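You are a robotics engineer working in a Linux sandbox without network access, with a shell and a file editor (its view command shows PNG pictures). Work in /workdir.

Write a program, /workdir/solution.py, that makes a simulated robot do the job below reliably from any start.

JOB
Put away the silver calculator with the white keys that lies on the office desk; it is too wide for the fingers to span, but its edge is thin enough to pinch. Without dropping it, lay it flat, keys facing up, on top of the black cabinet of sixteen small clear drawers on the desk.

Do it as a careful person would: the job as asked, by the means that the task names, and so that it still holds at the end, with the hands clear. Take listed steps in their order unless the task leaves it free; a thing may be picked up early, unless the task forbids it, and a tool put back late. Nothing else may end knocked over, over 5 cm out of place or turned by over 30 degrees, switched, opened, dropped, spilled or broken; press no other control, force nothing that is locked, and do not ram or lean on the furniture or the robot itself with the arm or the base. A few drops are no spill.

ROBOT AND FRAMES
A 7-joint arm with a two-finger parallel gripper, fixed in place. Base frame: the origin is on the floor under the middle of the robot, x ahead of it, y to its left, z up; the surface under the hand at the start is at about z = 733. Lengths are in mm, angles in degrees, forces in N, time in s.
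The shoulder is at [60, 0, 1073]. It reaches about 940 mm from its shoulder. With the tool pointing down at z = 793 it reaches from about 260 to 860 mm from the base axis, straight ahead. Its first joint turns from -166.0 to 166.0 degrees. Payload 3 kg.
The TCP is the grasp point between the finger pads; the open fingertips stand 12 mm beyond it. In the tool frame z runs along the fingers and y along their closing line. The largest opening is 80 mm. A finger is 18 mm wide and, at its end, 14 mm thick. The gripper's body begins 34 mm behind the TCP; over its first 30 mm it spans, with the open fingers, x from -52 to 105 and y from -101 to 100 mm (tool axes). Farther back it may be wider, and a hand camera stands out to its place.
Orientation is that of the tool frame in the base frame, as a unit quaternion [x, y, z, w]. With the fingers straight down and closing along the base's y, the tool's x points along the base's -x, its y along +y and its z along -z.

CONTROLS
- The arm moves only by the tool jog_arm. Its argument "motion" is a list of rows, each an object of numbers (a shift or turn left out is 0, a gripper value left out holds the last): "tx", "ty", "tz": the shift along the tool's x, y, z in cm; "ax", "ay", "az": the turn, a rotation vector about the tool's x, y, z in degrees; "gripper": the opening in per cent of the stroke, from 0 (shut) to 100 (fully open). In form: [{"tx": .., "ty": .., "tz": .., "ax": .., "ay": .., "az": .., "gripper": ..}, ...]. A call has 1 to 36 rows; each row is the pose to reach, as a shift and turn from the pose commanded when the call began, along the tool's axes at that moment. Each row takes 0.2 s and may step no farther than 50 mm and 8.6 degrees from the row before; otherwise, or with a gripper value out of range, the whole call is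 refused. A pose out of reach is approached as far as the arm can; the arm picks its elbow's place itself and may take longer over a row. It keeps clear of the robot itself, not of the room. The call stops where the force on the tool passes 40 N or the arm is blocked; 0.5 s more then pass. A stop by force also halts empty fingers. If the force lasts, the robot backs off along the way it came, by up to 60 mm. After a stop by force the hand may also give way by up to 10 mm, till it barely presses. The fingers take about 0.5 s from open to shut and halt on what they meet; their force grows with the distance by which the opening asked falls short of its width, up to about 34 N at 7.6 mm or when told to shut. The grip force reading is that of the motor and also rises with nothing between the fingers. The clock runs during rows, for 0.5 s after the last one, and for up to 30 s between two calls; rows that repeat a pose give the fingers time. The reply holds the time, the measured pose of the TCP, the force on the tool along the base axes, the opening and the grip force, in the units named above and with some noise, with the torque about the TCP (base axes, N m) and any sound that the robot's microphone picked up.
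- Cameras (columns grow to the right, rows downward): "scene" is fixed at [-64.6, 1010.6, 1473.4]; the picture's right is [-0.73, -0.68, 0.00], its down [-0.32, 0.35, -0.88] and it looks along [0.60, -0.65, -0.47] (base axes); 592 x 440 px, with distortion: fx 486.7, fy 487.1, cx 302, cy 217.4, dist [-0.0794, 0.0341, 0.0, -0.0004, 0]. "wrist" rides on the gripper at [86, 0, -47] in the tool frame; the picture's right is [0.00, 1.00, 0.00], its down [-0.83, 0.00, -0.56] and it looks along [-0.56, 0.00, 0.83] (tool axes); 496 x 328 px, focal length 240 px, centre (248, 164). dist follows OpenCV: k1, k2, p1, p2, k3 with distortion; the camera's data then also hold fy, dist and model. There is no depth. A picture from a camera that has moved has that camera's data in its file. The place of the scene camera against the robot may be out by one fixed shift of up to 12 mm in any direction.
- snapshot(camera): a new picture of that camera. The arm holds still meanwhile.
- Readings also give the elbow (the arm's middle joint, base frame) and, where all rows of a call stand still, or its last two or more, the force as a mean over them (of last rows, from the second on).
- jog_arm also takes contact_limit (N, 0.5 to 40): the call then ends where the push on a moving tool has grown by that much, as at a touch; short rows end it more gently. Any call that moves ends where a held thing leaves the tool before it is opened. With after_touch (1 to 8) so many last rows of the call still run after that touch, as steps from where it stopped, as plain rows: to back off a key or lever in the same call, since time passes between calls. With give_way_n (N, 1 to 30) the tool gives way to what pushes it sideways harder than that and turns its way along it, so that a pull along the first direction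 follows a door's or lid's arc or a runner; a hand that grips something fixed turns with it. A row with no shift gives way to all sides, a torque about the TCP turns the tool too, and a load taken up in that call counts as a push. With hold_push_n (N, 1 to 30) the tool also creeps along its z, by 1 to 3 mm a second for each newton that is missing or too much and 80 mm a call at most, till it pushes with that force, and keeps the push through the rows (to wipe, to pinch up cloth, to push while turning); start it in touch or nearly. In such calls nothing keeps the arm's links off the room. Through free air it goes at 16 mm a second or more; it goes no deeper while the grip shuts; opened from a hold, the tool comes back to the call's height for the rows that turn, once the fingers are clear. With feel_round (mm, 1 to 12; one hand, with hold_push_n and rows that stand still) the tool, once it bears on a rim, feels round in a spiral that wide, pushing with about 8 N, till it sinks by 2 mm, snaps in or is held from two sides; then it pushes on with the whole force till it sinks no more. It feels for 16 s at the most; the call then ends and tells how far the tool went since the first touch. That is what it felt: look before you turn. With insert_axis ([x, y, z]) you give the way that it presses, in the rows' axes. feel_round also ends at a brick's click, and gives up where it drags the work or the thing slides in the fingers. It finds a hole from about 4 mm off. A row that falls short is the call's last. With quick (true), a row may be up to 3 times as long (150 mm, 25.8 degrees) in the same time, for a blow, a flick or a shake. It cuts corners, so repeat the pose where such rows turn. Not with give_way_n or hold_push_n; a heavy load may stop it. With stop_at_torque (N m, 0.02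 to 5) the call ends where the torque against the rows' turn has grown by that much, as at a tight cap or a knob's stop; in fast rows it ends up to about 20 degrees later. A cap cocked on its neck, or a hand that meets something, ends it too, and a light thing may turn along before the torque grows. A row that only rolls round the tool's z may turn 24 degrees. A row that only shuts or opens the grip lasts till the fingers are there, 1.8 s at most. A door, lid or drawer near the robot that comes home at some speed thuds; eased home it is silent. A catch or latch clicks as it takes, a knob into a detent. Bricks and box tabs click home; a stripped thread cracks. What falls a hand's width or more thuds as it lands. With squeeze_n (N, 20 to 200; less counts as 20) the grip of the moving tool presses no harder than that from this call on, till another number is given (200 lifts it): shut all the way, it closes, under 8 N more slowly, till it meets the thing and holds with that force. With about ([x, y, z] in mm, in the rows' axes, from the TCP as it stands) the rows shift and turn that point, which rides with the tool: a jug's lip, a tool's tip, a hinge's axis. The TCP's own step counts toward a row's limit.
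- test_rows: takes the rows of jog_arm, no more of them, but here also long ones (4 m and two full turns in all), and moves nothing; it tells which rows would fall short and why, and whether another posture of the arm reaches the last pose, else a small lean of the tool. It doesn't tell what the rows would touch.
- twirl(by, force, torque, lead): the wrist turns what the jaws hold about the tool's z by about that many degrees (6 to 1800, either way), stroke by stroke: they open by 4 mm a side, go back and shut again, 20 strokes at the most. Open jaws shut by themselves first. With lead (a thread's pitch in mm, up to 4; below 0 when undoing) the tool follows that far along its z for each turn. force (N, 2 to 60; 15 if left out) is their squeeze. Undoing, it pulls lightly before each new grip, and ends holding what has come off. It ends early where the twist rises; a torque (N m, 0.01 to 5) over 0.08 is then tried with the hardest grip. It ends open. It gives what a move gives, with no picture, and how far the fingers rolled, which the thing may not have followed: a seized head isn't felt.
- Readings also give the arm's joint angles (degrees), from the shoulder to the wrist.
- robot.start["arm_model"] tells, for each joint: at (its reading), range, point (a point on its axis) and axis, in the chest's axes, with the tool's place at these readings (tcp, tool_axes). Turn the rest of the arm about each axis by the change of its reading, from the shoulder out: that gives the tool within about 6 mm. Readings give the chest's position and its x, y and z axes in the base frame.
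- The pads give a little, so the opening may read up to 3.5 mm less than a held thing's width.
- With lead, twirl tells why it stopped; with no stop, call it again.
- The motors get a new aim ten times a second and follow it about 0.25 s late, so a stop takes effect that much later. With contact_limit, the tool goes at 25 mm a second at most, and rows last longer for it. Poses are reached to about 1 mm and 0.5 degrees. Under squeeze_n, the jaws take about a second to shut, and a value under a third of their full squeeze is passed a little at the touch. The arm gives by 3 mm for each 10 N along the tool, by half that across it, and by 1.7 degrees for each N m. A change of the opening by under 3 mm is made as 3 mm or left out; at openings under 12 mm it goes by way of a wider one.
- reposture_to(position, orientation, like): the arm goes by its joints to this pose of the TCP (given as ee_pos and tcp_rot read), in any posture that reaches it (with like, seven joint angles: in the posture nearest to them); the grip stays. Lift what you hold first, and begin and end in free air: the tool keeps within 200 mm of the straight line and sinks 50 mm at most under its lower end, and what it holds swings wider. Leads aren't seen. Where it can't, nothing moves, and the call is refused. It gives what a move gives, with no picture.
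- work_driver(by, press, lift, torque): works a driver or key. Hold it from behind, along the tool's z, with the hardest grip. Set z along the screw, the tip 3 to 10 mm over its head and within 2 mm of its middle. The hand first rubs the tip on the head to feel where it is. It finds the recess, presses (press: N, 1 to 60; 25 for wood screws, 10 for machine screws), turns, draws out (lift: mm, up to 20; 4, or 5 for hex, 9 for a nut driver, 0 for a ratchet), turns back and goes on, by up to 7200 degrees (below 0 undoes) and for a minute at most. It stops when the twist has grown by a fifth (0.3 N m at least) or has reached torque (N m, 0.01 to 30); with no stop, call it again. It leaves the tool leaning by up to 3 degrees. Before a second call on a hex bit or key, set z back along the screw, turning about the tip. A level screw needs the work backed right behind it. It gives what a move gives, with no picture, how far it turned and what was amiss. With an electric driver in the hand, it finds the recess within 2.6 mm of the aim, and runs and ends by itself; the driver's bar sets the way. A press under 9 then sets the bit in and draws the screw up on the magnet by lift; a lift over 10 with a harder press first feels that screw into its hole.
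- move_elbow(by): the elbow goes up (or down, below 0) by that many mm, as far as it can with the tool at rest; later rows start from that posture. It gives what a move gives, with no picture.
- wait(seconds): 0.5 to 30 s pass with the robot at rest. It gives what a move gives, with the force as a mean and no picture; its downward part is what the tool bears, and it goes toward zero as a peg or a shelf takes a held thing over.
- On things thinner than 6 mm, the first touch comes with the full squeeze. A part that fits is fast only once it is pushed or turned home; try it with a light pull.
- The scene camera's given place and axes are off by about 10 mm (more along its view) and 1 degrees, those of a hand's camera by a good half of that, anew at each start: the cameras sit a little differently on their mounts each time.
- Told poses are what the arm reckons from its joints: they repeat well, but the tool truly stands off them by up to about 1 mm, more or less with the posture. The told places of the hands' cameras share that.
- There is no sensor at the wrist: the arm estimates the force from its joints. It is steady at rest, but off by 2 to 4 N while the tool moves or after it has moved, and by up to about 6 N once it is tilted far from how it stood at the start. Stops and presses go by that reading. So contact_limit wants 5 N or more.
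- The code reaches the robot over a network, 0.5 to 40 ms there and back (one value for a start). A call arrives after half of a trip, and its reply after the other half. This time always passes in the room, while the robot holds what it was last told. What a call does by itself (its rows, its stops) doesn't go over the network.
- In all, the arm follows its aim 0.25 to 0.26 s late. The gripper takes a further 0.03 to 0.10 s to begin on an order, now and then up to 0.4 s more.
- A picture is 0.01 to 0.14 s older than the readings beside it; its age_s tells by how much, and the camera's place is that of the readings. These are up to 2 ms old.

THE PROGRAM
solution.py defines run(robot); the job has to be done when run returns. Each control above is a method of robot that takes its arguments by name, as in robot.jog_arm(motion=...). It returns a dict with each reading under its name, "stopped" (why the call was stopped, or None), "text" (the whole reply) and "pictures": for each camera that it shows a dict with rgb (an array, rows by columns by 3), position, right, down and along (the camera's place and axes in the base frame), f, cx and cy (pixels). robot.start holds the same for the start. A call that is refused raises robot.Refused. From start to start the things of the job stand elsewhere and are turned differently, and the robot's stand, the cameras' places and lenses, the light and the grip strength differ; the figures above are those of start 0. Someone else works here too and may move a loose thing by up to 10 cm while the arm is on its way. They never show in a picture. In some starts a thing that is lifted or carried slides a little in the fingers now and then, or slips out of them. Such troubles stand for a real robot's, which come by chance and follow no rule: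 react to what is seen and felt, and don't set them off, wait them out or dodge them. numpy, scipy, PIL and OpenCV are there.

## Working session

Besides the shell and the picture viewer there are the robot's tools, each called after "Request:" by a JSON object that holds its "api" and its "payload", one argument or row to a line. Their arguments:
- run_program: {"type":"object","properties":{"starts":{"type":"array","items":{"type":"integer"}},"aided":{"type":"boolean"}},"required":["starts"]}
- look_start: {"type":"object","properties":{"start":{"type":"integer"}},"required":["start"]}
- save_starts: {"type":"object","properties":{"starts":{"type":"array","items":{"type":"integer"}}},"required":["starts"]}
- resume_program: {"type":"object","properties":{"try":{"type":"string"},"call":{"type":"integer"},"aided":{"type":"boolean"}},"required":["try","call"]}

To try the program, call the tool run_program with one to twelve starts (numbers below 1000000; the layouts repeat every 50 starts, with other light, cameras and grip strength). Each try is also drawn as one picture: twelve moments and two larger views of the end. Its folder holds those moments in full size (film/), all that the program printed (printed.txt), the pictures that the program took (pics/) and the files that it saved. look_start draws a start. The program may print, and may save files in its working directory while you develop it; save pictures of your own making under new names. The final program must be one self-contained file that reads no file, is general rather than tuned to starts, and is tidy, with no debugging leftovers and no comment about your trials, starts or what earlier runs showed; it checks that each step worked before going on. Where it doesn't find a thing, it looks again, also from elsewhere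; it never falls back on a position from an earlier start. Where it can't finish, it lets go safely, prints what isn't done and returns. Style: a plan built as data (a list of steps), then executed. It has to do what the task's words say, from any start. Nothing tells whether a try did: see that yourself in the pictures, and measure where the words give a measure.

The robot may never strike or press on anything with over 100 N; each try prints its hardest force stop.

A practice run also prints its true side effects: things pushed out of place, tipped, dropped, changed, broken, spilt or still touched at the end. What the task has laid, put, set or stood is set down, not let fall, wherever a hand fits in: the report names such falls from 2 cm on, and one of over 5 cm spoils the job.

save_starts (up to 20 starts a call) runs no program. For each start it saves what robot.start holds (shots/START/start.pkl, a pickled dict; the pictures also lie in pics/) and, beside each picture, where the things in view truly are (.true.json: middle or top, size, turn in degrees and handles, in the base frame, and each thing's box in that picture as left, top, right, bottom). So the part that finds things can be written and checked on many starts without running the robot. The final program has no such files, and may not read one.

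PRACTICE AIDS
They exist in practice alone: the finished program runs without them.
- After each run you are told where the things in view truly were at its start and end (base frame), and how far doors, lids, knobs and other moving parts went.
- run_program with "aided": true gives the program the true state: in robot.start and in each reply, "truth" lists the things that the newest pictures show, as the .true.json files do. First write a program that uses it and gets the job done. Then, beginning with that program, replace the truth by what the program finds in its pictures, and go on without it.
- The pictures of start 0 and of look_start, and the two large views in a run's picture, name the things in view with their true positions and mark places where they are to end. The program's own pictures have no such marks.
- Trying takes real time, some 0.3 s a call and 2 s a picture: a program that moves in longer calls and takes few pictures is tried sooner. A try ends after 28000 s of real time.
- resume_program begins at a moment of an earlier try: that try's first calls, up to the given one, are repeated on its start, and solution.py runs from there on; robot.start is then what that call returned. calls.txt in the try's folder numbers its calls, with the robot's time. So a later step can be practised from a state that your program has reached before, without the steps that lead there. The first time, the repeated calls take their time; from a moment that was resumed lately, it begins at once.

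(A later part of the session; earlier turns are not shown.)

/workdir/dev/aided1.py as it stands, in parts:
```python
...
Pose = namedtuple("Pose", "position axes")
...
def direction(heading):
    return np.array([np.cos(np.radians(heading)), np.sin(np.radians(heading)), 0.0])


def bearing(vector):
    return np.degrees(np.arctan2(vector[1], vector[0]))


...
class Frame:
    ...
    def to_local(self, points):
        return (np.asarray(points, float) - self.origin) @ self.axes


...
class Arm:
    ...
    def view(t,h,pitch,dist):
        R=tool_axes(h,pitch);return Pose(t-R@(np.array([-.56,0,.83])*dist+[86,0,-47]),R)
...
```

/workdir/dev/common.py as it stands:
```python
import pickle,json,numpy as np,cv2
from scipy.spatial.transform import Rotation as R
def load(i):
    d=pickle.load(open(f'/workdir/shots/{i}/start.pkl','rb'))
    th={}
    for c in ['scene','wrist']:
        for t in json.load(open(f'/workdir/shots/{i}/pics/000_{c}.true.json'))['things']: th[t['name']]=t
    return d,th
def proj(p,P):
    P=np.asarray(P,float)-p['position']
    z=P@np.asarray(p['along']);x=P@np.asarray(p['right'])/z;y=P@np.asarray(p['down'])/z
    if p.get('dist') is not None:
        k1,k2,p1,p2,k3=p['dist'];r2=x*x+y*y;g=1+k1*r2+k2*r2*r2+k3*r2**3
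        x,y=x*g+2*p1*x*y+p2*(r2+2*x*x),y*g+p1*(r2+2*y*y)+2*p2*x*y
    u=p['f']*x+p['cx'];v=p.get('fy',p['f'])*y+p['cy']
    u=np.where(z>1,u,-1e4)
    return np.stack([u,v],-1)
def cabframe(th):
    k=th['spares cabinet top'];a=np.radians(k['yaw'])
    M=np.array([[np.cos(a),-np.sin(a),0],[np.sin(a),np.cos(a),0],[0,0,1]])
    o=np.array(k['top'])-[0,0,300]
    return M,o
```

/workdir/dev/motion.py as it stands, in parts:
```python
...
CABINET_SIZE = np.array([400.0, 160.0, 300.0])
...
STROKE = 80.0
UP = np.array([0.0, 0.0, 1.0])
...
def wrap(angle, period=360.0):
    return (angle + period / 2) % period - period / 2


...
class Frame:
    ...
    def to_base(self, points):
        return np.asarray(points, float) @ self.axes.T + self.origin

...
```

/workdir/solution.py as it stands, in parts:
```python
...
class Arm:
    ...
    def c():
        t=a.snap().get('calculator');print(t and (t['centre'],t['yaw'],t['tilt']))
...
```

View /tmp/a.png

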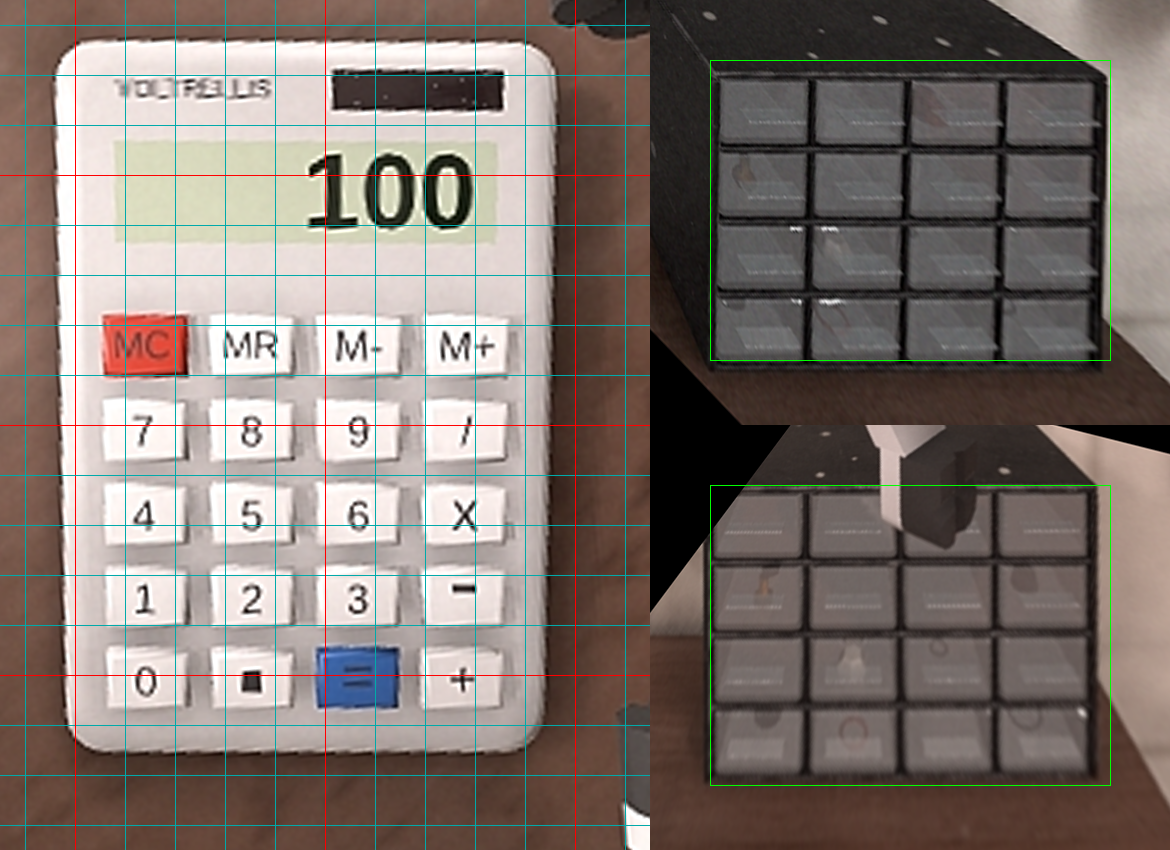

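```bash
cd /workdir; cat > /tmp/ba.py <<'E'
# independent offline calibration by feature tracks, to measure the models
import sys;sys.path.insert(0,'dev')
from common import *
from motion import *
np.set_printoptions(suppress=True,precision=2,linewidth=200)
def corr(p,m):
    A=np.array([p['right'],p['down'],p['along']]).T;q=dict(p);q['position']=p['position']+A@m[:3]
    q['right'],q['down'],q['along']=(A@Rotation.from_rotvec(m[3:],degrees=True).as_matrix()).T;return q
def rect(p,f,z,xs,ys):
    X,Y=np.meshgrid(xs,ys);uv=proj(p,f.to_base(np.stack([X,Y,0*X+z],-1))).astype(np.float32)
    return cv2.remap(p['rgb'],uv[...,0],uv[...,1],cv2.INTER_CUBIC)
S=pickle.load(open('runs/004_start0/snaps.pkl','rb'))[:7]+[r for _,r in pickle.load(open('runs/005_start0/snaps.pkl','rb'))[:4]]
P=[r['pictures']['wrist'] for r in S];f=Frame([314,394,733],52)
xs=np.arange(-80,80,.25);ys=np.arange(-100,100,.25)
L=[(x,y) for x in(-32.4,-10.8,10.8,32.4) for y in(10,-7,-24,-41,-58)]+[(5,42),(17,42),(29,42),(8,62),(37,62),(-30,62),(-15,62)]
m=np.zeros(6)
for it in range(3):
    R_=[cv2.cvtColor(rect(corr(p,m),f,18,xs,ys),cv2.COLOR_RGB2GRAY) for p in P];ref=R_[2];obs=[]
    off=np.array([-4,5]) if it==0 else np.zeros(2)
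    for v,im in enumerate(R_):
        g=np.array(cv2.minMaxLoc(cv2.matchTemplate(im,ref[80:-80,80:-80],cv2.TM_CCOEFF_NORMED))[3])-80
        for j,l in enumerate(L):
            u0,v0=((np.array(l)+off+[80,100])*4).astype(int);t=ref[v0-20:v0+21,u0-22:u0+23]
            r=cv2.matchTemplate(im[v0+g[1]-32:v0+g[1]+33,u0+g[0]-34:u0+g[0]+35],t,cv2.TM_CCOEFF_NORMED);_,s,_,loc=cv2.minMaxLoc(r)
            if s>.6: obs.append((v,j,proj(corr(P[v],m),f.to_base([xs[u0+g[0]+loc[0]-12],ys[v0+g[1]+loc[1]-12],18]))))
    V=np.array([o[0] for o in obs]);J=np.array([o[1] for o in obs]);UV=np.array([o[2] for o in obs])
    def res(x):
        X=f.to_base(x[6:].reshape(-1,3));return (np.array([proj(corr(p,x[:6]),X) for p in P])[V,J]-UV).ravel()
    s=least_squares(res,np.r_[m,np.c_[L,np.full(len(L),18)].ravel()],loss='soft_l1',f_scale=.3);m=s.x[:6];print(m,len(obs),np.median(np.abs(s.fun)))
print(s.x[6:].reshape(-1,3).T)
a=rect(corr(P[2],m),f,18,np.arange(-65,65,.2),np.arange(85,-85,-.2))
for g in range(-80,81,10):
    u=int((g+65)*5);v=int((85-g)*5);col=(255,0,0) if g%50==0 else (0,170,170)
    cv2.line(a,(u,0),(u,1000),col);cv2.line(a,(0,v),(1000,v),col)
S=[r for _,r in pickle.load(open('runs/005_start0/snaps.pkl','rb'))];c=Frame([610,563,733],-84.1)
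p=corr(S[4]['pictures']['wrist'],m)
X,Z=np.meshgrid(np.arange(-220,220,.5),np.arange(320,-15,-.5));uv=proj(p,c.to_base(np.stack([X,0*X-80,Z],-1))).astype(np.float32)
b=cv2.remap(p['rgb'],uv[...,0],uv[...,1],cv2.INTER_CUBIC);cv2.rectangle(b,(40,40),(840,640),(0,255,0))
t=rect(corr(S[-2]['pictures']['wrist'],m),c,300,np.arange(-220,220,.5),np.arange(100,-110,-.5));cv2.rectangle(t,(40,40),(840,360),(0,255,0))
b=(255*(np.vstack([b,t])/255)**.6).astype(np.uint8)
cv2.imwrite('/tmp/a.png',np.hstack([np.vstack([a,np.zeros((240,650,3),np.uint8)]),b])[...,::-1])
E
python3 /tmp/ba.py
```

```text
[-3.5   1.87  0.65 -0.45 -0.27  0.49] 252 0.1215711341779695
[-3.53  1.86  0.46 -0.46 -0.27  0.51] 265 0.1407291940138009
[-3.52  1.87  0.51 -0.46 -0.27  0.5 ] 264 0.13150821714191352
[[-32.69 -32.66 -32.85 -33.03 -33.19 -10.98 -11.06 -11.08 -11.13 -11.21  10.7   10.78  10.78  10.91  10.5   32.07  32.3   32.46  32.7   32.84   4.99  16.89  28.88   7.91  36.58 -29.82 -14.94]
 [  9.89  -7.15 -24.24 -41.78 -59.24   9.81  -7.12 -24.28 -41.66 -59.19   9.9   -7.09 -24.28 -41.71 -59.4    9.91  -7.09 -24.28 -41.66 -59.2   41.94  41.94  41.85  61.33  61.3   61.34  61.33]
 [ 16.47  17.46  16.48  15.53  14.64  18.42  17.52  16.47  15.48  14.62  18.38  17.38  16.49  15.51  13.83  18.49  17.34  16.46  15.51  14.62  18.02  17.79  18.08  18.95  19.13  19.51  19.38]]
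```

View /tmp/a.png

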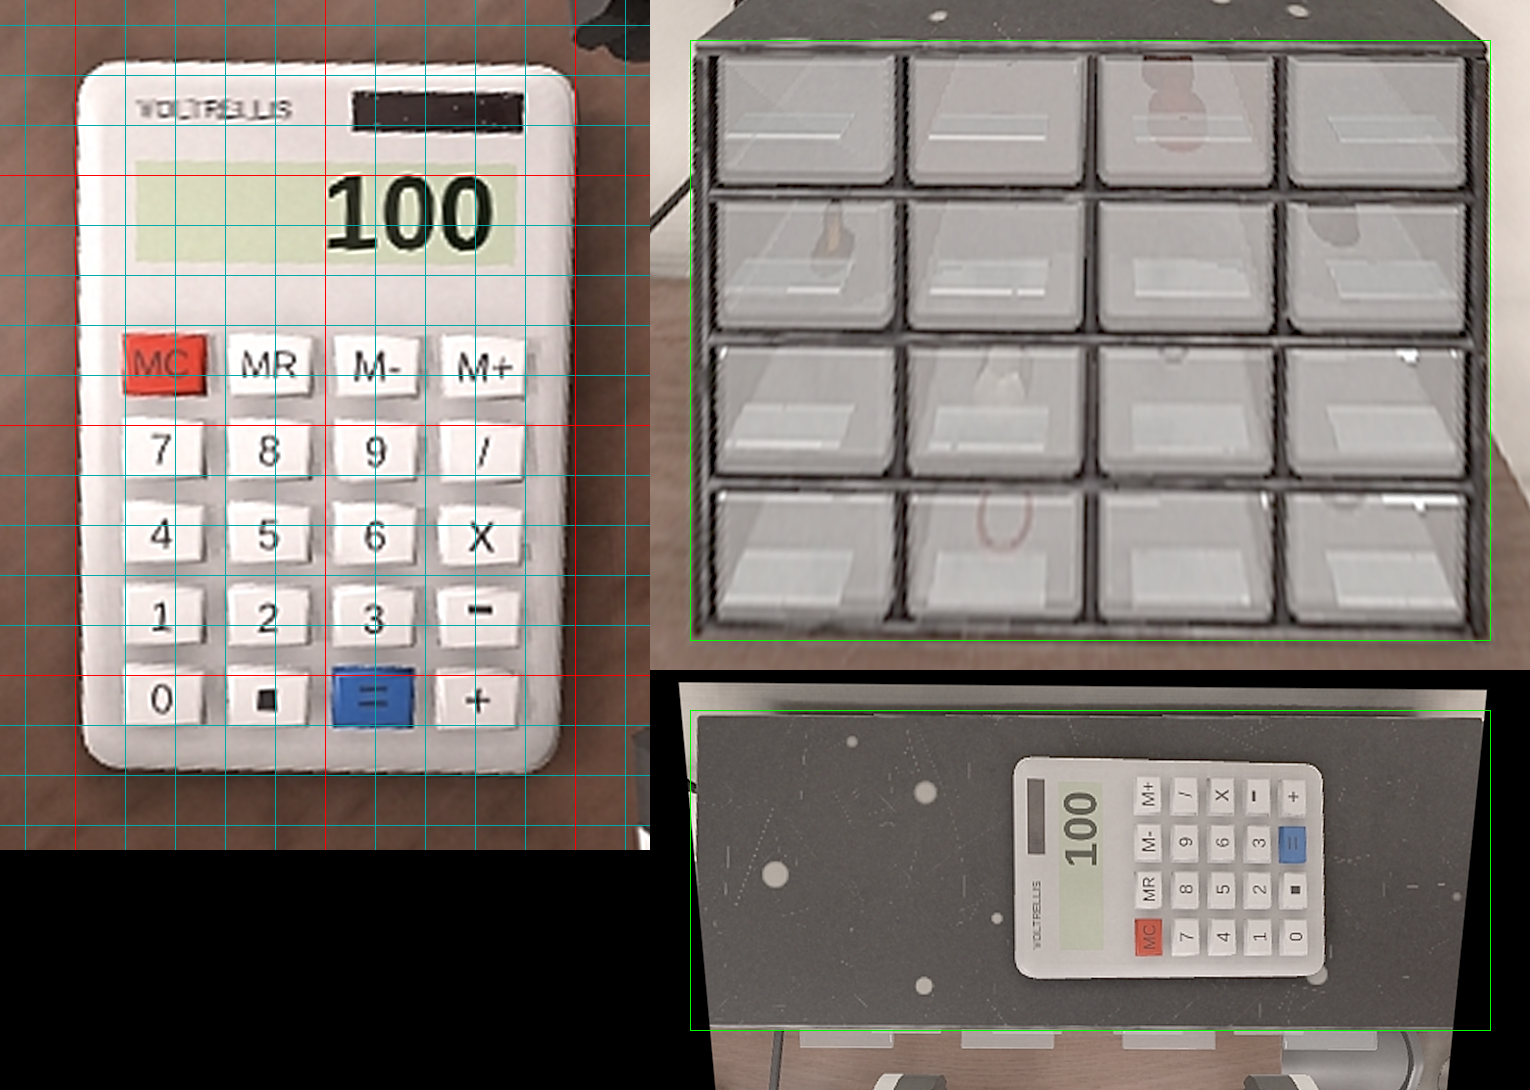

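```bash
cd /workdir; cat > dev/vision.py <<'E'
from motion import *

Pattern = namedtuple("Pattern", "points colours")
Look = namedtuple("Look", "outline cell height pattern detail")


def paint(size, ground, patches, cell, blur):
    """Draw (x, y, width, length, colour) patches; gives each cell's x, y and colour."""
    fine = cell / 4
    xs, ys = (fine * (np.arange(n) - (n - 1) / 2) for n in 4 * np.round(np.divide(size, cell)))
    image = np.full((len(ys), len(xs), 3), ground, np.float32)
    for x, y, width, length, colour in patches:
        image[np.ix_(np.abs(ys - y) < length / 2, np.abs(xs - x) < width / 2)] = colour
    layers = [*np.meshgrid(xs, ys), cv2.GaussianBlur(image, (0, 0), blur / fine)]
    return [cv2.resize(a, None, fx=0.25, fy=0.25, interpolation=cv2.INTER_AREA) for a in layers]


def calculator_look():
    keys = list(product((-32.7, -10.9, 10.9, 32.7), (11.8, -5.3, -22.5, -39.9, -57.2)))
    green = (195, 210, 165)
    patches = [(0, 0, 100, 145, 212), (0, 42.7, 76, 20, green), (22.3, 62, 34, 7.7, 40),
               (-22, 62.6, 30, 3, 165), (5.2, 42.3, 3.6, 14, 40)]
    for x in (17, 28.4):
        patches += [(x, 42.3, 9.4, 13.8, 40), (x, 42.3, 4.2, 10, green)]
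    patches += [(x, y, 16, 12, 232) for x, y in keys] + [(x, y, 4, 5, 150) for x, y in keys]
    patches += [(-32.6, 12, 17, 12.4, (190, 55, 40)), (10.6, -57.4, 17, 13, (55, 95, 165))]
    x, y, colours = paint((88, 136), 80, patches, 2, 1.2)
    points = np.dstack([x, y, 15.6 + 0.056 * y + 1.3 * (y < 24)])
    return Look(paint((190, 190), 80, patches, 5, 2)[2], 5, 16,
                Pattern(points.reshape(-1, 3), colours.reshape(-1, 3)), 1.2)


def cabinet_look():
    width, depth, height = CABINET_SIZE
    drawers = [(96.2 * i, 73 * j + 0.5, 89, 65, 110) for i, j in product(np.arange(-1.5, 2), repeat=2)]
    x, z, colours = paint((width - 4, height - 4), 30, drawers, 4, 2.5)
    points = np.dstack([x, np.full_like(x, -depth / 2), z + height / 2])
    top = [(0, 0, width + 70, depth + 70, 130), (0, 0, width, depth, 30)]
    return Look(paint((540, 540), 72, top, 10, 5)[2], 10, height,
                Pattern(points.reshape(-1, 3)[::2], colours.reshape(-1, 3)[::2]), 2.5)


CALCULATOR, CABINET = calculator_look(), cabinet_look()


class View:
    def __init__(self, picture, mount=np.zeros(6), hand=None, opening=STROKE):
        self.picture = picture
        told = np.column_stack([picture["right"], picture["down"], picture["along"]])
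        self.position = picture["position"] + told @ mount[:3]
        self.axes = told @ Rotation.from_rotvec(mount[3:], degrees=True).as_matrix()
        self.hand, self.opening = hand, opening

    def project(self, points):
        local = (points - self.position) @ self.axes
        x, y = (local[..., k] / np.maximum(local[..., 2], 1) for k in (0, 1))
        k1, k2, p1, p2, k3 = self.picture.get("dist", np.zeros(5))
        r2 = np.minimum(x * x + y * y, 1.5)
        gain = 1 + r2 * (k1 + r2 * (k2 + r2 * k3)) + 2 * (p1 * y + p2 * x)
        f = self.picture["f"]
        return np.stack([f * (x * gain + p2 * r2) + self.picture["cx"],
                         self.picture.get("fy", f) * (y * gain + p1 * r2) + self.picture["cy"]], -1)

    def image(self, blur):
        """The picture blurred by so many pixels, with NaN where the fingers hide it."""
        image = cv2.GaussianBlur(np.asarray(self.picture["rgb"], np.float32), (0, 0), blur)
        if self.hand is not None:
            for side in (-1, 1):
                finger = np.array([(x, side * (self.opening / 2 + y), z) for x in (-13, 13)
                                   for y, z in ((-2, 14), (17, 14), (-2, -34), (30, -34))])
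                corners = self.project(self.hand.position + finger @ self.hand.axes.T)
                cv2.fillConvexPoly(image, cv2.convexHull(corners.astype(np.int32)), [np.nan] * 3)
        return image

    def sample(self, image, points):
        pixels = np.clip(self.project(points), -10, 10000).astype(np.float32)
        return cv2.remap(image, pixels, None, cv2.INTER_LINEAR, borderValue=[np.nan] * 3)


def likeness(view, image, pattern, places):
    """Correlation of the picture with a pattern put at each of the (x, y, z, yaw) places."""
    turns = Rotation.from_rotvec(places[:, 3:] * UP, degrees=True).as_matrix()
    seen = view.sample(image, pattern.points @ turns.transpose(0, 2, 1) + places[:, None, :3])
    shown = np.isfinite(seen[..., :1])
    count = np.maximum(shown.sum(1, keepdims=True, dtype=np.float32), 1)
    a, b = np.where(shown, seen, 0), pattern.colours * shown
    a, b = ((c - c.sum(1, keepdims=True) / count) * shown for c in (a, b))
    dot = lambda u, v: np.einsum("nij,nij->n", u, v).astype(float)
    return dot(a, b) / np.sqrt(dot(a, a) * dot(b, b) + 1) * np.minimum(1, shown.mean((1, 2)) / 0.2)


def align(view, look, guess, reach=1.0, free_height=False, rounds=5):
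    """Shift and turn a guessed frame till the pattern fits the picture best."""
    middle = guess.to_base(look.pattern.points.mean(0))
    ray = middle - view.position
    pixels_per_mm = view.picture["f"] / np.linalg.norm(ray)
    moves = [(1, 0, 0, 0), (0, 1, 0, 0), (0, 0, 0, 1.2 / look.detail)]
    if free_height:
        moves.append((*(3 * ray / np.linalg.norm(ray)), 0))
    moves = np.array(list(product((0, -1, 1), repeat=len(moves)))) @ np.array(moves)
    place = np.r_[guess.origin, guess.yaw]
    for step in 2 * reach * look.detail * 0.5 ** np.arange(rounds):
        image = view.image(pixels_per_mm * max(0.8 * look.detail, 0.6 * step))
        for _ in range(8):
            scores = likeness(view, image, look.pattern, place + step * moves)
            place = place + step * moves[scores.argmax()]
            if scores.argmax() == 0:
                break
    return scores.max(), Frame(place[:3], place[3])


def search(view, look, level, centre, radius, tries=5):
    """Find a thing that stands at the height `level` within `radius` of `centre`."""
    size = len(look.outline)
    ticks = np.arange(-radius, radius + size * look.cell, look.cell) - (size - 1) / 2 * look.cell
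    x, y = np.meshgrid(centre[0] + ticks, centre[1] + ticks)
    plan = view.sample(view.image(1), np.dstack([x, y, np.full_like(x, level + look.height)])).min(2)
    if np.isnan(plan).all():
        return 0.0, None
    plan = np.sqrt(np.nan_to_num(plan, nan=np.nanmedian(plan)))
    plan += np.random.default_rng(0).normal(0, 0.7, plan.shape)
    yaws = np.arange(0, 180, 6)
    maps = []
    for yaw in yaws:
        turn = cv2.getRotationMatrix2D(((size - 1) / 2,) * 2, -float(yaw), 1)
        outline = cv2.warpAffine(look.outline.min(2), turn, (size, size), borderMode=cv2.BORDER_REPLICATE)
        maps.append(cv2.matchTemplate(plan, outline, cv2.TM_CCOEFF_NORMED))
    best, best_yaw = np.max(maps, 0), yaws[np.argmax(maps, 0)]
    found = []
    for _ in range(tries):
        row, column = np.unravel_index(best.argmax(), best.shape)
        cv2.circle(best, (int(column), int(row)), 4, -1, -1)
        origin = [centre[0] - radius + column * look.cell, centre[1] - radius + row * look.cell, level]
        for flip in (0, 180):
            found.append(align(view, look, Frame(origin, best_yaw[row, column] + flip), 2, rounds=2))
    return align(view, look, max(found, key=lambda f: f[0])[1], free_height=True)
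E
cat > /tmp/t.py <<'E'
import sys,time;sys.path.insert(0,'dev')
from common import *
from vision import *
np.set_printoptions(suppress=True,precision=1,linewidth=200)
for i in range(35):
    d,th=load(i);M,o=cabframe(th);v=View(d['pictures']['scene']);t0=time.time()
    s,f=search(v,CALCULATOR,733,np.zeros(2),950);c=th['calculator'];t1=time.time()
    s2,f2=search(v,CABINET,733,np.zeros(2),1100)
    print(i,f'{s:.2f}',f.origin-c['centre']+10*UP,round(wrap(f.yaw-c['yaw']),1),f'| {s2:.2f}',f2.origin-o,round(wrap(f2.yaw-th['spares cabinet top']['yaw']),1),f'{t1-t0:.1f} {time.time()-t1:.1f}')
E
python3 /tmp/t.py
```

```text
0 0.88 [  9.3 -12.2 -30.5] 0.5 | 0.91 [  8.3  -1.  -19.4] -0.1 1.1 1.0
1 0.92 [-4.1  0.7 -6.8] 0.7 | 0.92 [ 4.6  1.3 -0.1] 0.0 1.0 1.2
2 0.85 [ 13.3 -18.6 -31.6] 0.1 | 0.47 [  6.8  -2.4 -13. ] -0.4 1.2 1.4
3 0.83 [ -3.6 -19.6  -4.8] 0.3 | 0.49 [ 1.  -5.8  6.4] 0.3 1.2 1.1
4 0.77 [  4.2 -10.5 -16.5] -0.1 | 0.17 [-1311.8 -1204.2     1.1] -157.5 1.1 1.5
5 0.93 [-14.3  13.3  -9.2] -0.6 | 0.91 [-3.1 15.2  1.3] -0.3 0.9 1.2
6 0.89 [10.   7.  -7.3] -0.7 | 0.88 [ 7.6 10.8 -1.4] -1.0 1.2 1.3
7 0.72 [-12.9  -7.3  -9.3] 2.5 | 0.59 [ 116.4 -314.5  -79.9] -171.1 1.0 1.7
8 0.91 [ 1.6  3.8 -9. ] 0.6 | 0.95 [-1.2  6.6 -4. ] 0.5 0.8 1.3
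9 0.79 [-33.5  -7.9 -13.6] 0.6 | 0.61 [  69.5 -347.7  -30.8] -170.4 1.1 1.2
10 0.92 [ 29.5 -18.1  -6.3] 0.4 | 0.93 [ 30.9 -13.6   4. ] 0.7 0.8 1.2
11 0.92 [ 4.4 32.2 -7.6] -0.6 | 0.88 [ 10.8  22.4 -10.7] -2.2 0.9 1.0
12 0.92 [-24.   23.7  -9.1] 0.3 | 0.92 [-14.2  21.   -3.4] -1.1 1.1 1.0
13 0.92 [ -3.2  -4.7 -25.5] -0.9 | 0.91 [  9.6  -5.4 -17.4] -0.5 1.0 0.9
14 0.90 [-27.7  -5.8  15. ] 0.0 | 0.78 [-30.3  10.8  29.5] -0.4 1.0 1.1
15 0.92 [ -9.4 -16.5 -32.7] -0.5 | 0.70 [  2.4 -30.6 -17. ] -0.2 1.3 1.3
16 0.90 [ -1.1 -12.7  -0.3] -0.9 | 0.37 [320.8 -36.6 -70.7] 167.5 0.9 1.3
17 0.92 [ 16.6 -18.4 -10.6] 0.7 | 0.89 [14.1 -9.7  1.5] 0.5 0.8 0.9
18 0.89 [ -2.6   0.5 -11.6] -0.4 | 0.87 [0.1 3.4 4.5] -1.4 1.1 1.1
19 0.91 [11.9  7.3  3.3] 0.5 | 0.18 [-958.   261.5 -124.8] -152.8 1.1 1.9
20 0.87 [ 20.8 -16.9 -47.7] 0.6 | 0.74 [  3.3 -11.9 -26.4] -0.2 1.4 1.2
21 0.88 [-16.7  -1.3 -19.9] 0.6 | 0.23 [  45.1 -796.4  -89.3] -178.7 1.2 2.2
22 0.92 [-20.4   6.   -6.2] 0.2 | 0.86 [-1.   1.9 12.1] -0.5 1.0 1.2
23 0.92 [-14.9  12.6 -31.7] 0.6 | 0.84 [ -3.2  -0.8 -14. ] 0.6 1.1 1.2
24 0.90 [-14.8  17.6 -23.1] 0.6 | 0.90 [-12.1  21.8 -15.8] 1.0 1.1 1.4
25 0.87 [  2.8  21.5 -13.6] 0.9 | 0.53 [-15.1  21.3  10.4] 1.0 0.9 1.3
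26 0.91 [10.7 10.4  5.5] 1.0 | 0.95 [ 8.6 17.4 10.8] -0.2 1.1 1.1
27 0.78 [14.7 -6.5 -0.5] 0.7 | 0.16 [ 16.4  11.8 -18.8] 2.3 1.0 1.0
28 0.90 [ 9.7 50.4 -7.8] 0.5 | 0.46 [ 7.7 46.5 -0.8] -0.8 1.0 1.3
29 0.88 [ 13.7  17.2 -46.2] 0.2 | 0.48 [  7.4  20.9 -28.1] -0.7 1.1 1.3
30 0.91 [ 17.1 -10.5 -15.6] 0.3 | 0.93 [ 19.3  -3.9 -12.1] 0.3 1.1 1.0
31 0.82 [34.1  7.  -9.9] 1.1 | 0.17 [ 53.8   6.4 -30.4] -1.4 1.1 1.1
32 0.86 [ 19.7 -10.2 -14.1] 0.2 | 0.20 [ 21.4 -15.3 -12.1] -2.3 1.2 1.1
33 0.62 [ 39.2 -34.8  -0.7] -0.3 | 0.21 [748.3  23.5  40.8] -157.9 1.0 1.8
34 0.86 [-2.1 10.4 -5.1] -1.1 | 0.36 [-2.4 20.  11.1] -1.1 1.1 1.3
```

```bash
cd /workdir; ls dev runs; python3 - <<'E'
s=open('dev/vision.py').read()
i=s.index('def search(')
s=s[:i]+'''def outlines(view, look, centre, radius, count):
    """Frames near `centre`, and at its height, where the picture shows the thing's outline."""
    size = len(look.outline)
    ticks = np.arange(-radius, radius + size * look.cell, look.cell) - (size - 1) / 2 * look.cell
    x, y = np.meshgrid(ticks, ticks)
    plan = view.sample(view.image(1), centre + np.dstack([x, y, np.full_like(x, look.height)])).min(2)
    plan = np.log(np.nan_to_num(plan, nan=np.median(view.picture["rgb"])) + 10)
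    plan += np.random.default_rng(0).normal(0, 0.2, plan.shape)
    yaws = np.arange(0, 180, 6)
    maps = []
    for yaw in yaws:
        turn = cv2.getRotationMatrix2D(((size - 1) / 2,) * 2, -float(yaw), 1)
        outline = cv2.warpAffine(look.outline.min(2), turn, (size, size), borderMode=cv2.BORDER_REPLICATE)
        maps.append(cv2.matchTemplate(plan, outline, cv2.TM_CCOEFF_NORMED))
    best, best_yaw = np.max(maps, 0), yaws[np.argmax(maps, 0)]
    frames = []
    for _ in range(count):
        row, column = np.unravel_index(best.argmax(), best.shape)
        sc=best.max()
        cv2.circle(best, (int(column), int(row)), 4, -1, -1)
        offset = [column * look.cell - radius, row * look.cell - radius, 0]
        frames.append(Frame(centre + offset, best_yaw[row, column]));frames[-1].score=sc
    return frames


def search(view, look, centre, radius):
    """The best match of a thing near `centre`, as its score and frame."""
    found = [align(view, look, Frame(frame.origin, frame.yaw + flip), reach=2, rounds=2)
             for frame in outlines(view, look, centre, radius, 5) for flip in (0, 180)]
    return align(view, look, max(found, key=lambda match: match[0])[1], free_height=True)
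'''
open('dev/vision.py','w').write(s)
E
cat > /tmp/t.py <<'E'
import sys,time;sys.path.insert(0,'dev')
from common import *
from vision import *
np.set_printoptions(suppress=True,precision=0,linewidth=200)
for i in range(35):
    d,th=load(i);M,o=cabframe(th);v=View(d['pictures']['scene']);c=th['calculator']
    F=outlines(v,CABINET,733*UP,1100,4);G=outlines(v,CALCULATOR,733*UP,950,5)
    print(i,[(round(float(f.score),2),int(np.linalg.norm((f.origin-o)[:2])),int(wrap(f.yaw-th['spares cabinet top']['yaw'],180))) for f in F[:2]],[(round(float(f.score),2),int(np.linalg.norm((f.origin-c['centre'])[:2]))) for f in G[:3]])
E
python3 /tmp/t.py
```

```text
dev:
aided1.py
base.py
common.py
kin.py
mont.py
motion.py
vision.py

runs:
002_start1
004_start0
005_start0
005_start1
006_start0
007_start1
0 [(0.46, 33, 0), (0.4, 30, 0)] [(0.86, 18), (0.7, 38), (0.62, 6)]
1 [(0.4, 18, 0), (0.36, 777, 0)] [(0.8, 16), (0.72, 14), (0.6, 7)]
2 [(0.42, 642, 20), (0.41, 198, 8)] [(0.77, 20), (0.71, 266), (0.65, 1125)]
3 [(0.44, 221, 15), (0.42, 709, 27)] [(0.76, 5), (0.71, 227), (0.68, 241)]
4 [(0.36, 1736, 30), (0.36, 1289, 30)] [(0.66, 22), (0.62, 1096), (0.61, 1094)]
5 [(0.42, 24, -2), (0.36, 44, -2)] [(0.86, 12), (0.71, 28), (0.67, 13)]
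6 [(0.46, 9, 0), (0.4, 41, 0)] [(0.86, 6), (0.69, 27), (0.67, 14)]
7 [(0.43, 216, -21), (0.4, 256, -27)] [(0.67, 22), (0.59, 17), (0.58, 413)]
8 [(0.54, 6, 0), (0.45, 604, 84)] [(0.8, 6), (0.67, 25), (0.62, 26)]
9 [(0.45, 201, -12), (0.42, 131, -6)] [(0.59, 35), (0.57, 396), (0.56, 967)]
10 [(0.51, 12, 1), (0.39, 43, 1)] [(0.82, 18), (0.7, 10), (0.63, 27)]
11 [(0.51, 27, 0), (0.48, 557, 66)] [(0.81, 34), (0.65, 36), (0.62, 45)]
12 [(0.5, 5, -2), (0.42, 36, -2)] [(0.88, 16), (0.69, 35), (0.68, 11)]
13 [(0.52, 51, 2), (0.41, 35, -4)] [(0.79, 19), (0.67, 9), (0.63, 39)]
14 [(0.49, 17, 2), (0.42, 707, 38)] [(0.86, 29), (0.67, 48), (0.64, 28)]
15 [(0.41, 59, -2), (0.36, 108, -2)] [(0.81, 36), (0.7, 594), (0.69, 56)]
16 [(0.38, 223, -29), (0.37, 109, -5)] [(0.85, 16), (0.68, 33), (0.64, 735)]
17 [(0.5, 20, -1), (0.42, 63, -1)] [(0.82, 17), (0.67, 30), (0.62, 24)]
18 [(0.48, 6, -5), (0.45, 1544, 13)] [(0.85, 20), (0.67, 25), (0.61, 33)]
19 [(0.41, 923, 14), (0.4, 913, 14)] [(0.86, 11), (0.67, 20), (0.64, 10)]
20 [(0.45, 35, 2), (0.45, 627, 38)] [(0.75, 25), (0.62, 43), (0.62, 224)]
21 [(0.48, 1203, 7), (0.45, 653, 13)] [(0.82, 28), (0.64, 48), (0.63, 11)]
22 [(0.42, 18, 1), (0.37, 28, -5)] [(0.87, 15), (0.7, 31), (0.64, 18)]
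23 [(0.4, 41, 0), (0.39, 987, 12)] [(0.79, 17), (0.7, 3), (0.64, 26)]
24 [(0.41, 48, -2), (0.36, 96, -2)] [(0.85, 20), (0.69, 14), (0.64, 1178)]
25 [(0.49, 638, 34), (0.45, 606, 40)] [(0.8, 26), (0.66, 7), (0.64, 325)]
26 [(0.48, 31, 1), (0.43, 639, 55)] [(0.8, 13), (0.67, 22), (0.65, 32)]
27 [(0.43, 1351, 17), (0.41, 86, -1)] [(0.69, 22), (0.53, 2), (0.51, 591)]
28 [(0.47, 958, 16), (0.44, 999, 16)] [(0.78, 47), (0.66, 351), (0.65, 63)]
29 [(0.5, 651, 20), (0.47, 618, 26)] [(0.76, 28), (0.67, 453), (0.66, 489)]
30 [(0.49, 16, -3), (0.42, 24, 3)] [(0.84, 7), (0.67, 14), (0.66, 26)]
31 [(0.42, 1138, 13), (0.41, 174, 7)] [(0.74, 17), (0.73, 296), (0.68, 276)]
32 [(0.43, 101, 4), (0.4, 15, -2)] [(0.59, 11), (0.59, 156), (0.57, 180)]
33 [(0.45, 974, -1), (0.44, 764, -1)] [(0.64, 569), (0.63, 1219), (0.63, 550)]
34 [(0.45, 205, 7), (0.42, 1447, -11)] [(0.73, 21), (0.71, 324), (0.68, 304)]
```

```bash
cd /workdir; cat >> dev/vision.py <<'E'


def search_cabinet(view, level):
    """The best match of the cabinet's front among upright planes that face the camera."""
    cell = 6
    front = cv2.resize(CABINET.outline, None, fx=CABINET.cell / cell, fy=CABINET.cell / cell, interpolation=cv2.INTER_AREA)
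    crisp = lambda grey: grey - cv2.GaussianBlur(grey, (0, 0), 3)
    front = crisp(np.log(front.mean(2) + 10))
    x, z = np.meshgrid(np.arange(-800, 800, cell), np.arange(-27, CABINET_SIZE[2] + 30, cell))
    image = np.log(view.image(0.8) + 10)
    foot, ahead = np.r_[view.position[:2], level], bearing(view.axes[:, 2])
    matches = []
    for facing, distance in product(ahead + np.arange(-85, 86, 5), np.geomspace(220, 900, 33)):
        plane = Frame(foot + distance * direction(facing), facing - 90)
        grey = view.sample(image, plane.to_base(np.dstack([x, 0 * x, z]))).mean(2)
        grey = np.nan_to_num(crisp(np.nan_to_num(grey, nan=4.3)) + 0 * grey)
        scores = cv2.matchTemplate(np.clip(grey, -0.2, 0.2), front, cv2.TM_CCOEFF)
        _, score, _, (column, row) = cv2.minMaxLoc(scores)
        origin = plane.to_base([x[0, column] + (front.shape[1] - 1) * cell / 2, CABINET_SIZE[1] / 2, z[row, 0] - 5])
        matches.append((score, Frame(origin, plane.yaw)))
    return align(view, CABINET, max(matches, key=lambda m: m[0])[1], free_height=True)
E
python3 - <<'E'
s=open('/workdir/dev/vision.py').read()
s=s.replace("return Look(paint((540, 540), 72, top, 10, 5)[2], 10, height,","return Look(colours, 4, height,").replace("    top = [(0, 0, width + 70, depth + 70, 130), (0, 0, width, depth, 30)]\n","")
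s=s.replace("plan = np.log(np.nan_to_num(plan, nan=np.median(view.picture[\"rgb\"])) + 10)","plan = np.nan_to_num(plan, nan=np.median(view.picture[\"rgb\"]))").replace("normal(0, 0.2, plan.shape)","normal(0, 20, plan.shape)")
open('/workdir/dev/vision.py','w').write(s)
E
cat > /tmp/t.py <<'E'
import sys,time;sys.path.insert(0,'dev')
from common import *
from vision import *
np.set_printoptions(suppress=True,precision=0,linewidth=200)
for i in range(35):
    d,th=load(i);M,o=cabframe(th);v=View(d['pictures']['scene']);c=th['calculator'];s=Frame(o,th['spares cabinet top']['yaw'])
    G=outlines(v,CALCULATOR,733*UP,950,5);a=v.axes[:,2];hit=v.position+a*(900-v.position[2])/a[2]
    w=View(d['pictures']['wrist'],hand=Pose(np.array(d['ee_pos']),Rotation.from_quat(d['tcp_rot']).as_matrix()));t0=time.time()
    sc,f=search_cabinet(w,733)
    print(i,[(round(float(f.score),2),int(np.linalg.norm((f.origin-c['centre'])[:2]))) for f in G[:1]],'aim',s.to_local(hit)[:2],'cam',s.to_local(w.position),int(-s.yaw),f'{sc:.2f}',f.origin-o,round(wrap(f.yaw-s.yaw),1),f'{time.time()-t0:.1f}')
E
python3 /tmp/t.py
```

```text
0 [(0.86, 18)] aim [341.  16.] cam [ -47. -624.  526.] 84 0.96 [-2.  8. -7.] 0.2 1.8
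1 [(0.82, 12)] aim [-272. -276.] cam [  60. -429.  622.] 6 0.92 [ 5.  4. -5.] -0.4 1.8
2 [(0.78, 20)] aim [ 247. -200.] cam [ -58. -520.  544.] 50 0.93 [ 1. 13. -6.] 0.4 1.7
3 [(0.86, 5)] aim [ 326. -290.] cam [ 180. -675.  594.] 87 0.93 [-10.  -0.   6.] -0.2 1.9
4 [(0.77, 22)] aim [-209. -332.] cam [-152. -486.  527.] 6 0.92 [ -2. -10. -12.] -0.5 1.8
5 [(0.88, 12)] aim [-139. -311.] cam [ -54. -426.  630.] -2 0.34 [186.  12.  11.] 0.2 1.8
6 [(0.88, 6)] aim [ 266. -156.] cam [ 144. -583.  544.] 6 0.27 [ 926. -556.   57.] -89.1 2.0
7 [(0.78, 22)] aim [-312. -352.] cam [ 239. -556.  629.] 87 0.90 [-8. -1. -8.] -1.0 1.8
8 [(0.82, 6)] aim [184.  36.] cam [ 260. -401.  622.] 48 0.90 [ 6.  1. -4.] -0.0 1.8
9 [(0.72, 35)] aim [-332. -358.] cam [ 293. -617.  558.] 84 0.94 [-1. 10. -5.] 0.1 1.7
10 [(0.82, 15)] aim [  96. -175.] cam [ 218. -523.  602.] 91 0.93 [ 9. -8. -3.] 0.6 1.8
11 [(0.79, 34)] aim [  93. -103.] cam [ 286. -174.  583.] 84 0.57 [  323. -1017.    31.] -46.3 2.2
12 [(0.89, 16)] aim [-217. -156.] cam [-439. -479.  556.] -2 0.91 [-1.  7.  2.] -0.5 1.9
13 [(0.81, 19)] aim [-144. -252.] cam [-223. -500.  590.] 2 0.51 [94. -3.  7.] -0.8 1.8
14 [(0.86, 29)] aim [ 229. -147.] cam [ 304. -332.  636.] 86 0.78 [  1.  -1. -10.] -0.4 1.7
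15 [(0.83, 36)] aim [ -79. -249.] cam [ -45. -444.  579.] 46 0.90 [ 1.  9. -6.] -0.7 1.8
16 [(0.86, 16)] aim [-169. -277.] cam [-369. -393.  577.] 7 0.86 [-3.  9. -6.] 0.2 2.0
17 [(0.81, 17)] aim [167. -96.] cam [ 528. -309.  571.] 95 0.77 [ -0. -10. -13.] -0.3 1.5
18 [(0.87, 20)] aim [ 160. -210.] cam [ 379. -339.  630.] 85 0.83 [-1.  0. 12.] -0.6 1.5
19 [(0.9, 11)] aim [-101. -331.] cam [-254. -521.  613.] 92 0.89 [ 13.  -2. -18.] -0.1 1.5
20 [(0.8, 25)] aim [ 316. -229.] cam [ 100. -575.  535.] 2 0.12 [ 535. -398.  -62.] -90.9 1.6
21 [(0.85, 28)] aim [ 199. -187.] cam [  24. -513.  589.] 97 0.94 [ 5. -6. -4.] 0.4 1.6
22 [(0.87, 15)] aim [ -81. -322.] cam [-310. -431.  528.] 1 0.90 [-2. -2. -8.] 0.1 1.9
23 [(0.81, 17)] aim [ -70. -357.] cam [ -46. -419.  593.] 48 0.86 [ -3.  15. -11.] 0.8 1.9
24 [(0.88, 20)] aim [-124. -347.] cam [-223. -410.  602.] 4 0.88 [-9.  5.  6.] 0.4 1.9
25 [(0.81, 26)] aim [ 206. -144.] cam [ -86. -447.  533.] 4 0.90 [1. 8. 2.] -0.3 2.0
26 [(0.83, 13)] aim [206.  46.] cam [  55. -653.  554.] 91 0.96 [  3.   9. -10.] -1.1 1.7
27 [(0.75, 22)] aim [-224. -307.] cam [ -14. -558.  558.] 95 0.93 [ 3. -1.  1.] 0.8 1.6
28 [(0.8, 47)] aim [ 251. -184.] cam [  42. -402.  634.] 4 0.91 [-12.   6.   4.] -0.4 1.6
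29 [(0.77, 28)] aim [ 128. -253.] cam [  -3. -534.  552.] 2 0.91 [  4.   5. -13.] 0.1 1.7
30 [(0.85, 7)] aim [306. -32.] cam [ 269. -336.  579.] 87 0.86 [ 1. -7.  7.] 0.2 1.7
31 [(0.83, 17)] aim [ 307. -286.] cam [-210. -364.  534.] -5 0.19 [ 307. -233.    1.] -93.0 1.6
32 [(0.66, 152)] aim [ 252. -231.] cam [ -71. -505.  532.] 46 0.93 [-6. -5.  2.] -0.1 1.6
33 [(0.7, 55)] aim [ 155. -353.] cam [ 157. -464.  593.] 5 0.14 [ 643. -387.  -49.] -77.8 1.7
34 [(0.79, 21)] aim [ 286. -241.] cam [  64. -518.  544.] 91 0.94 [4. 4. 3.] -1.0 1.7
```

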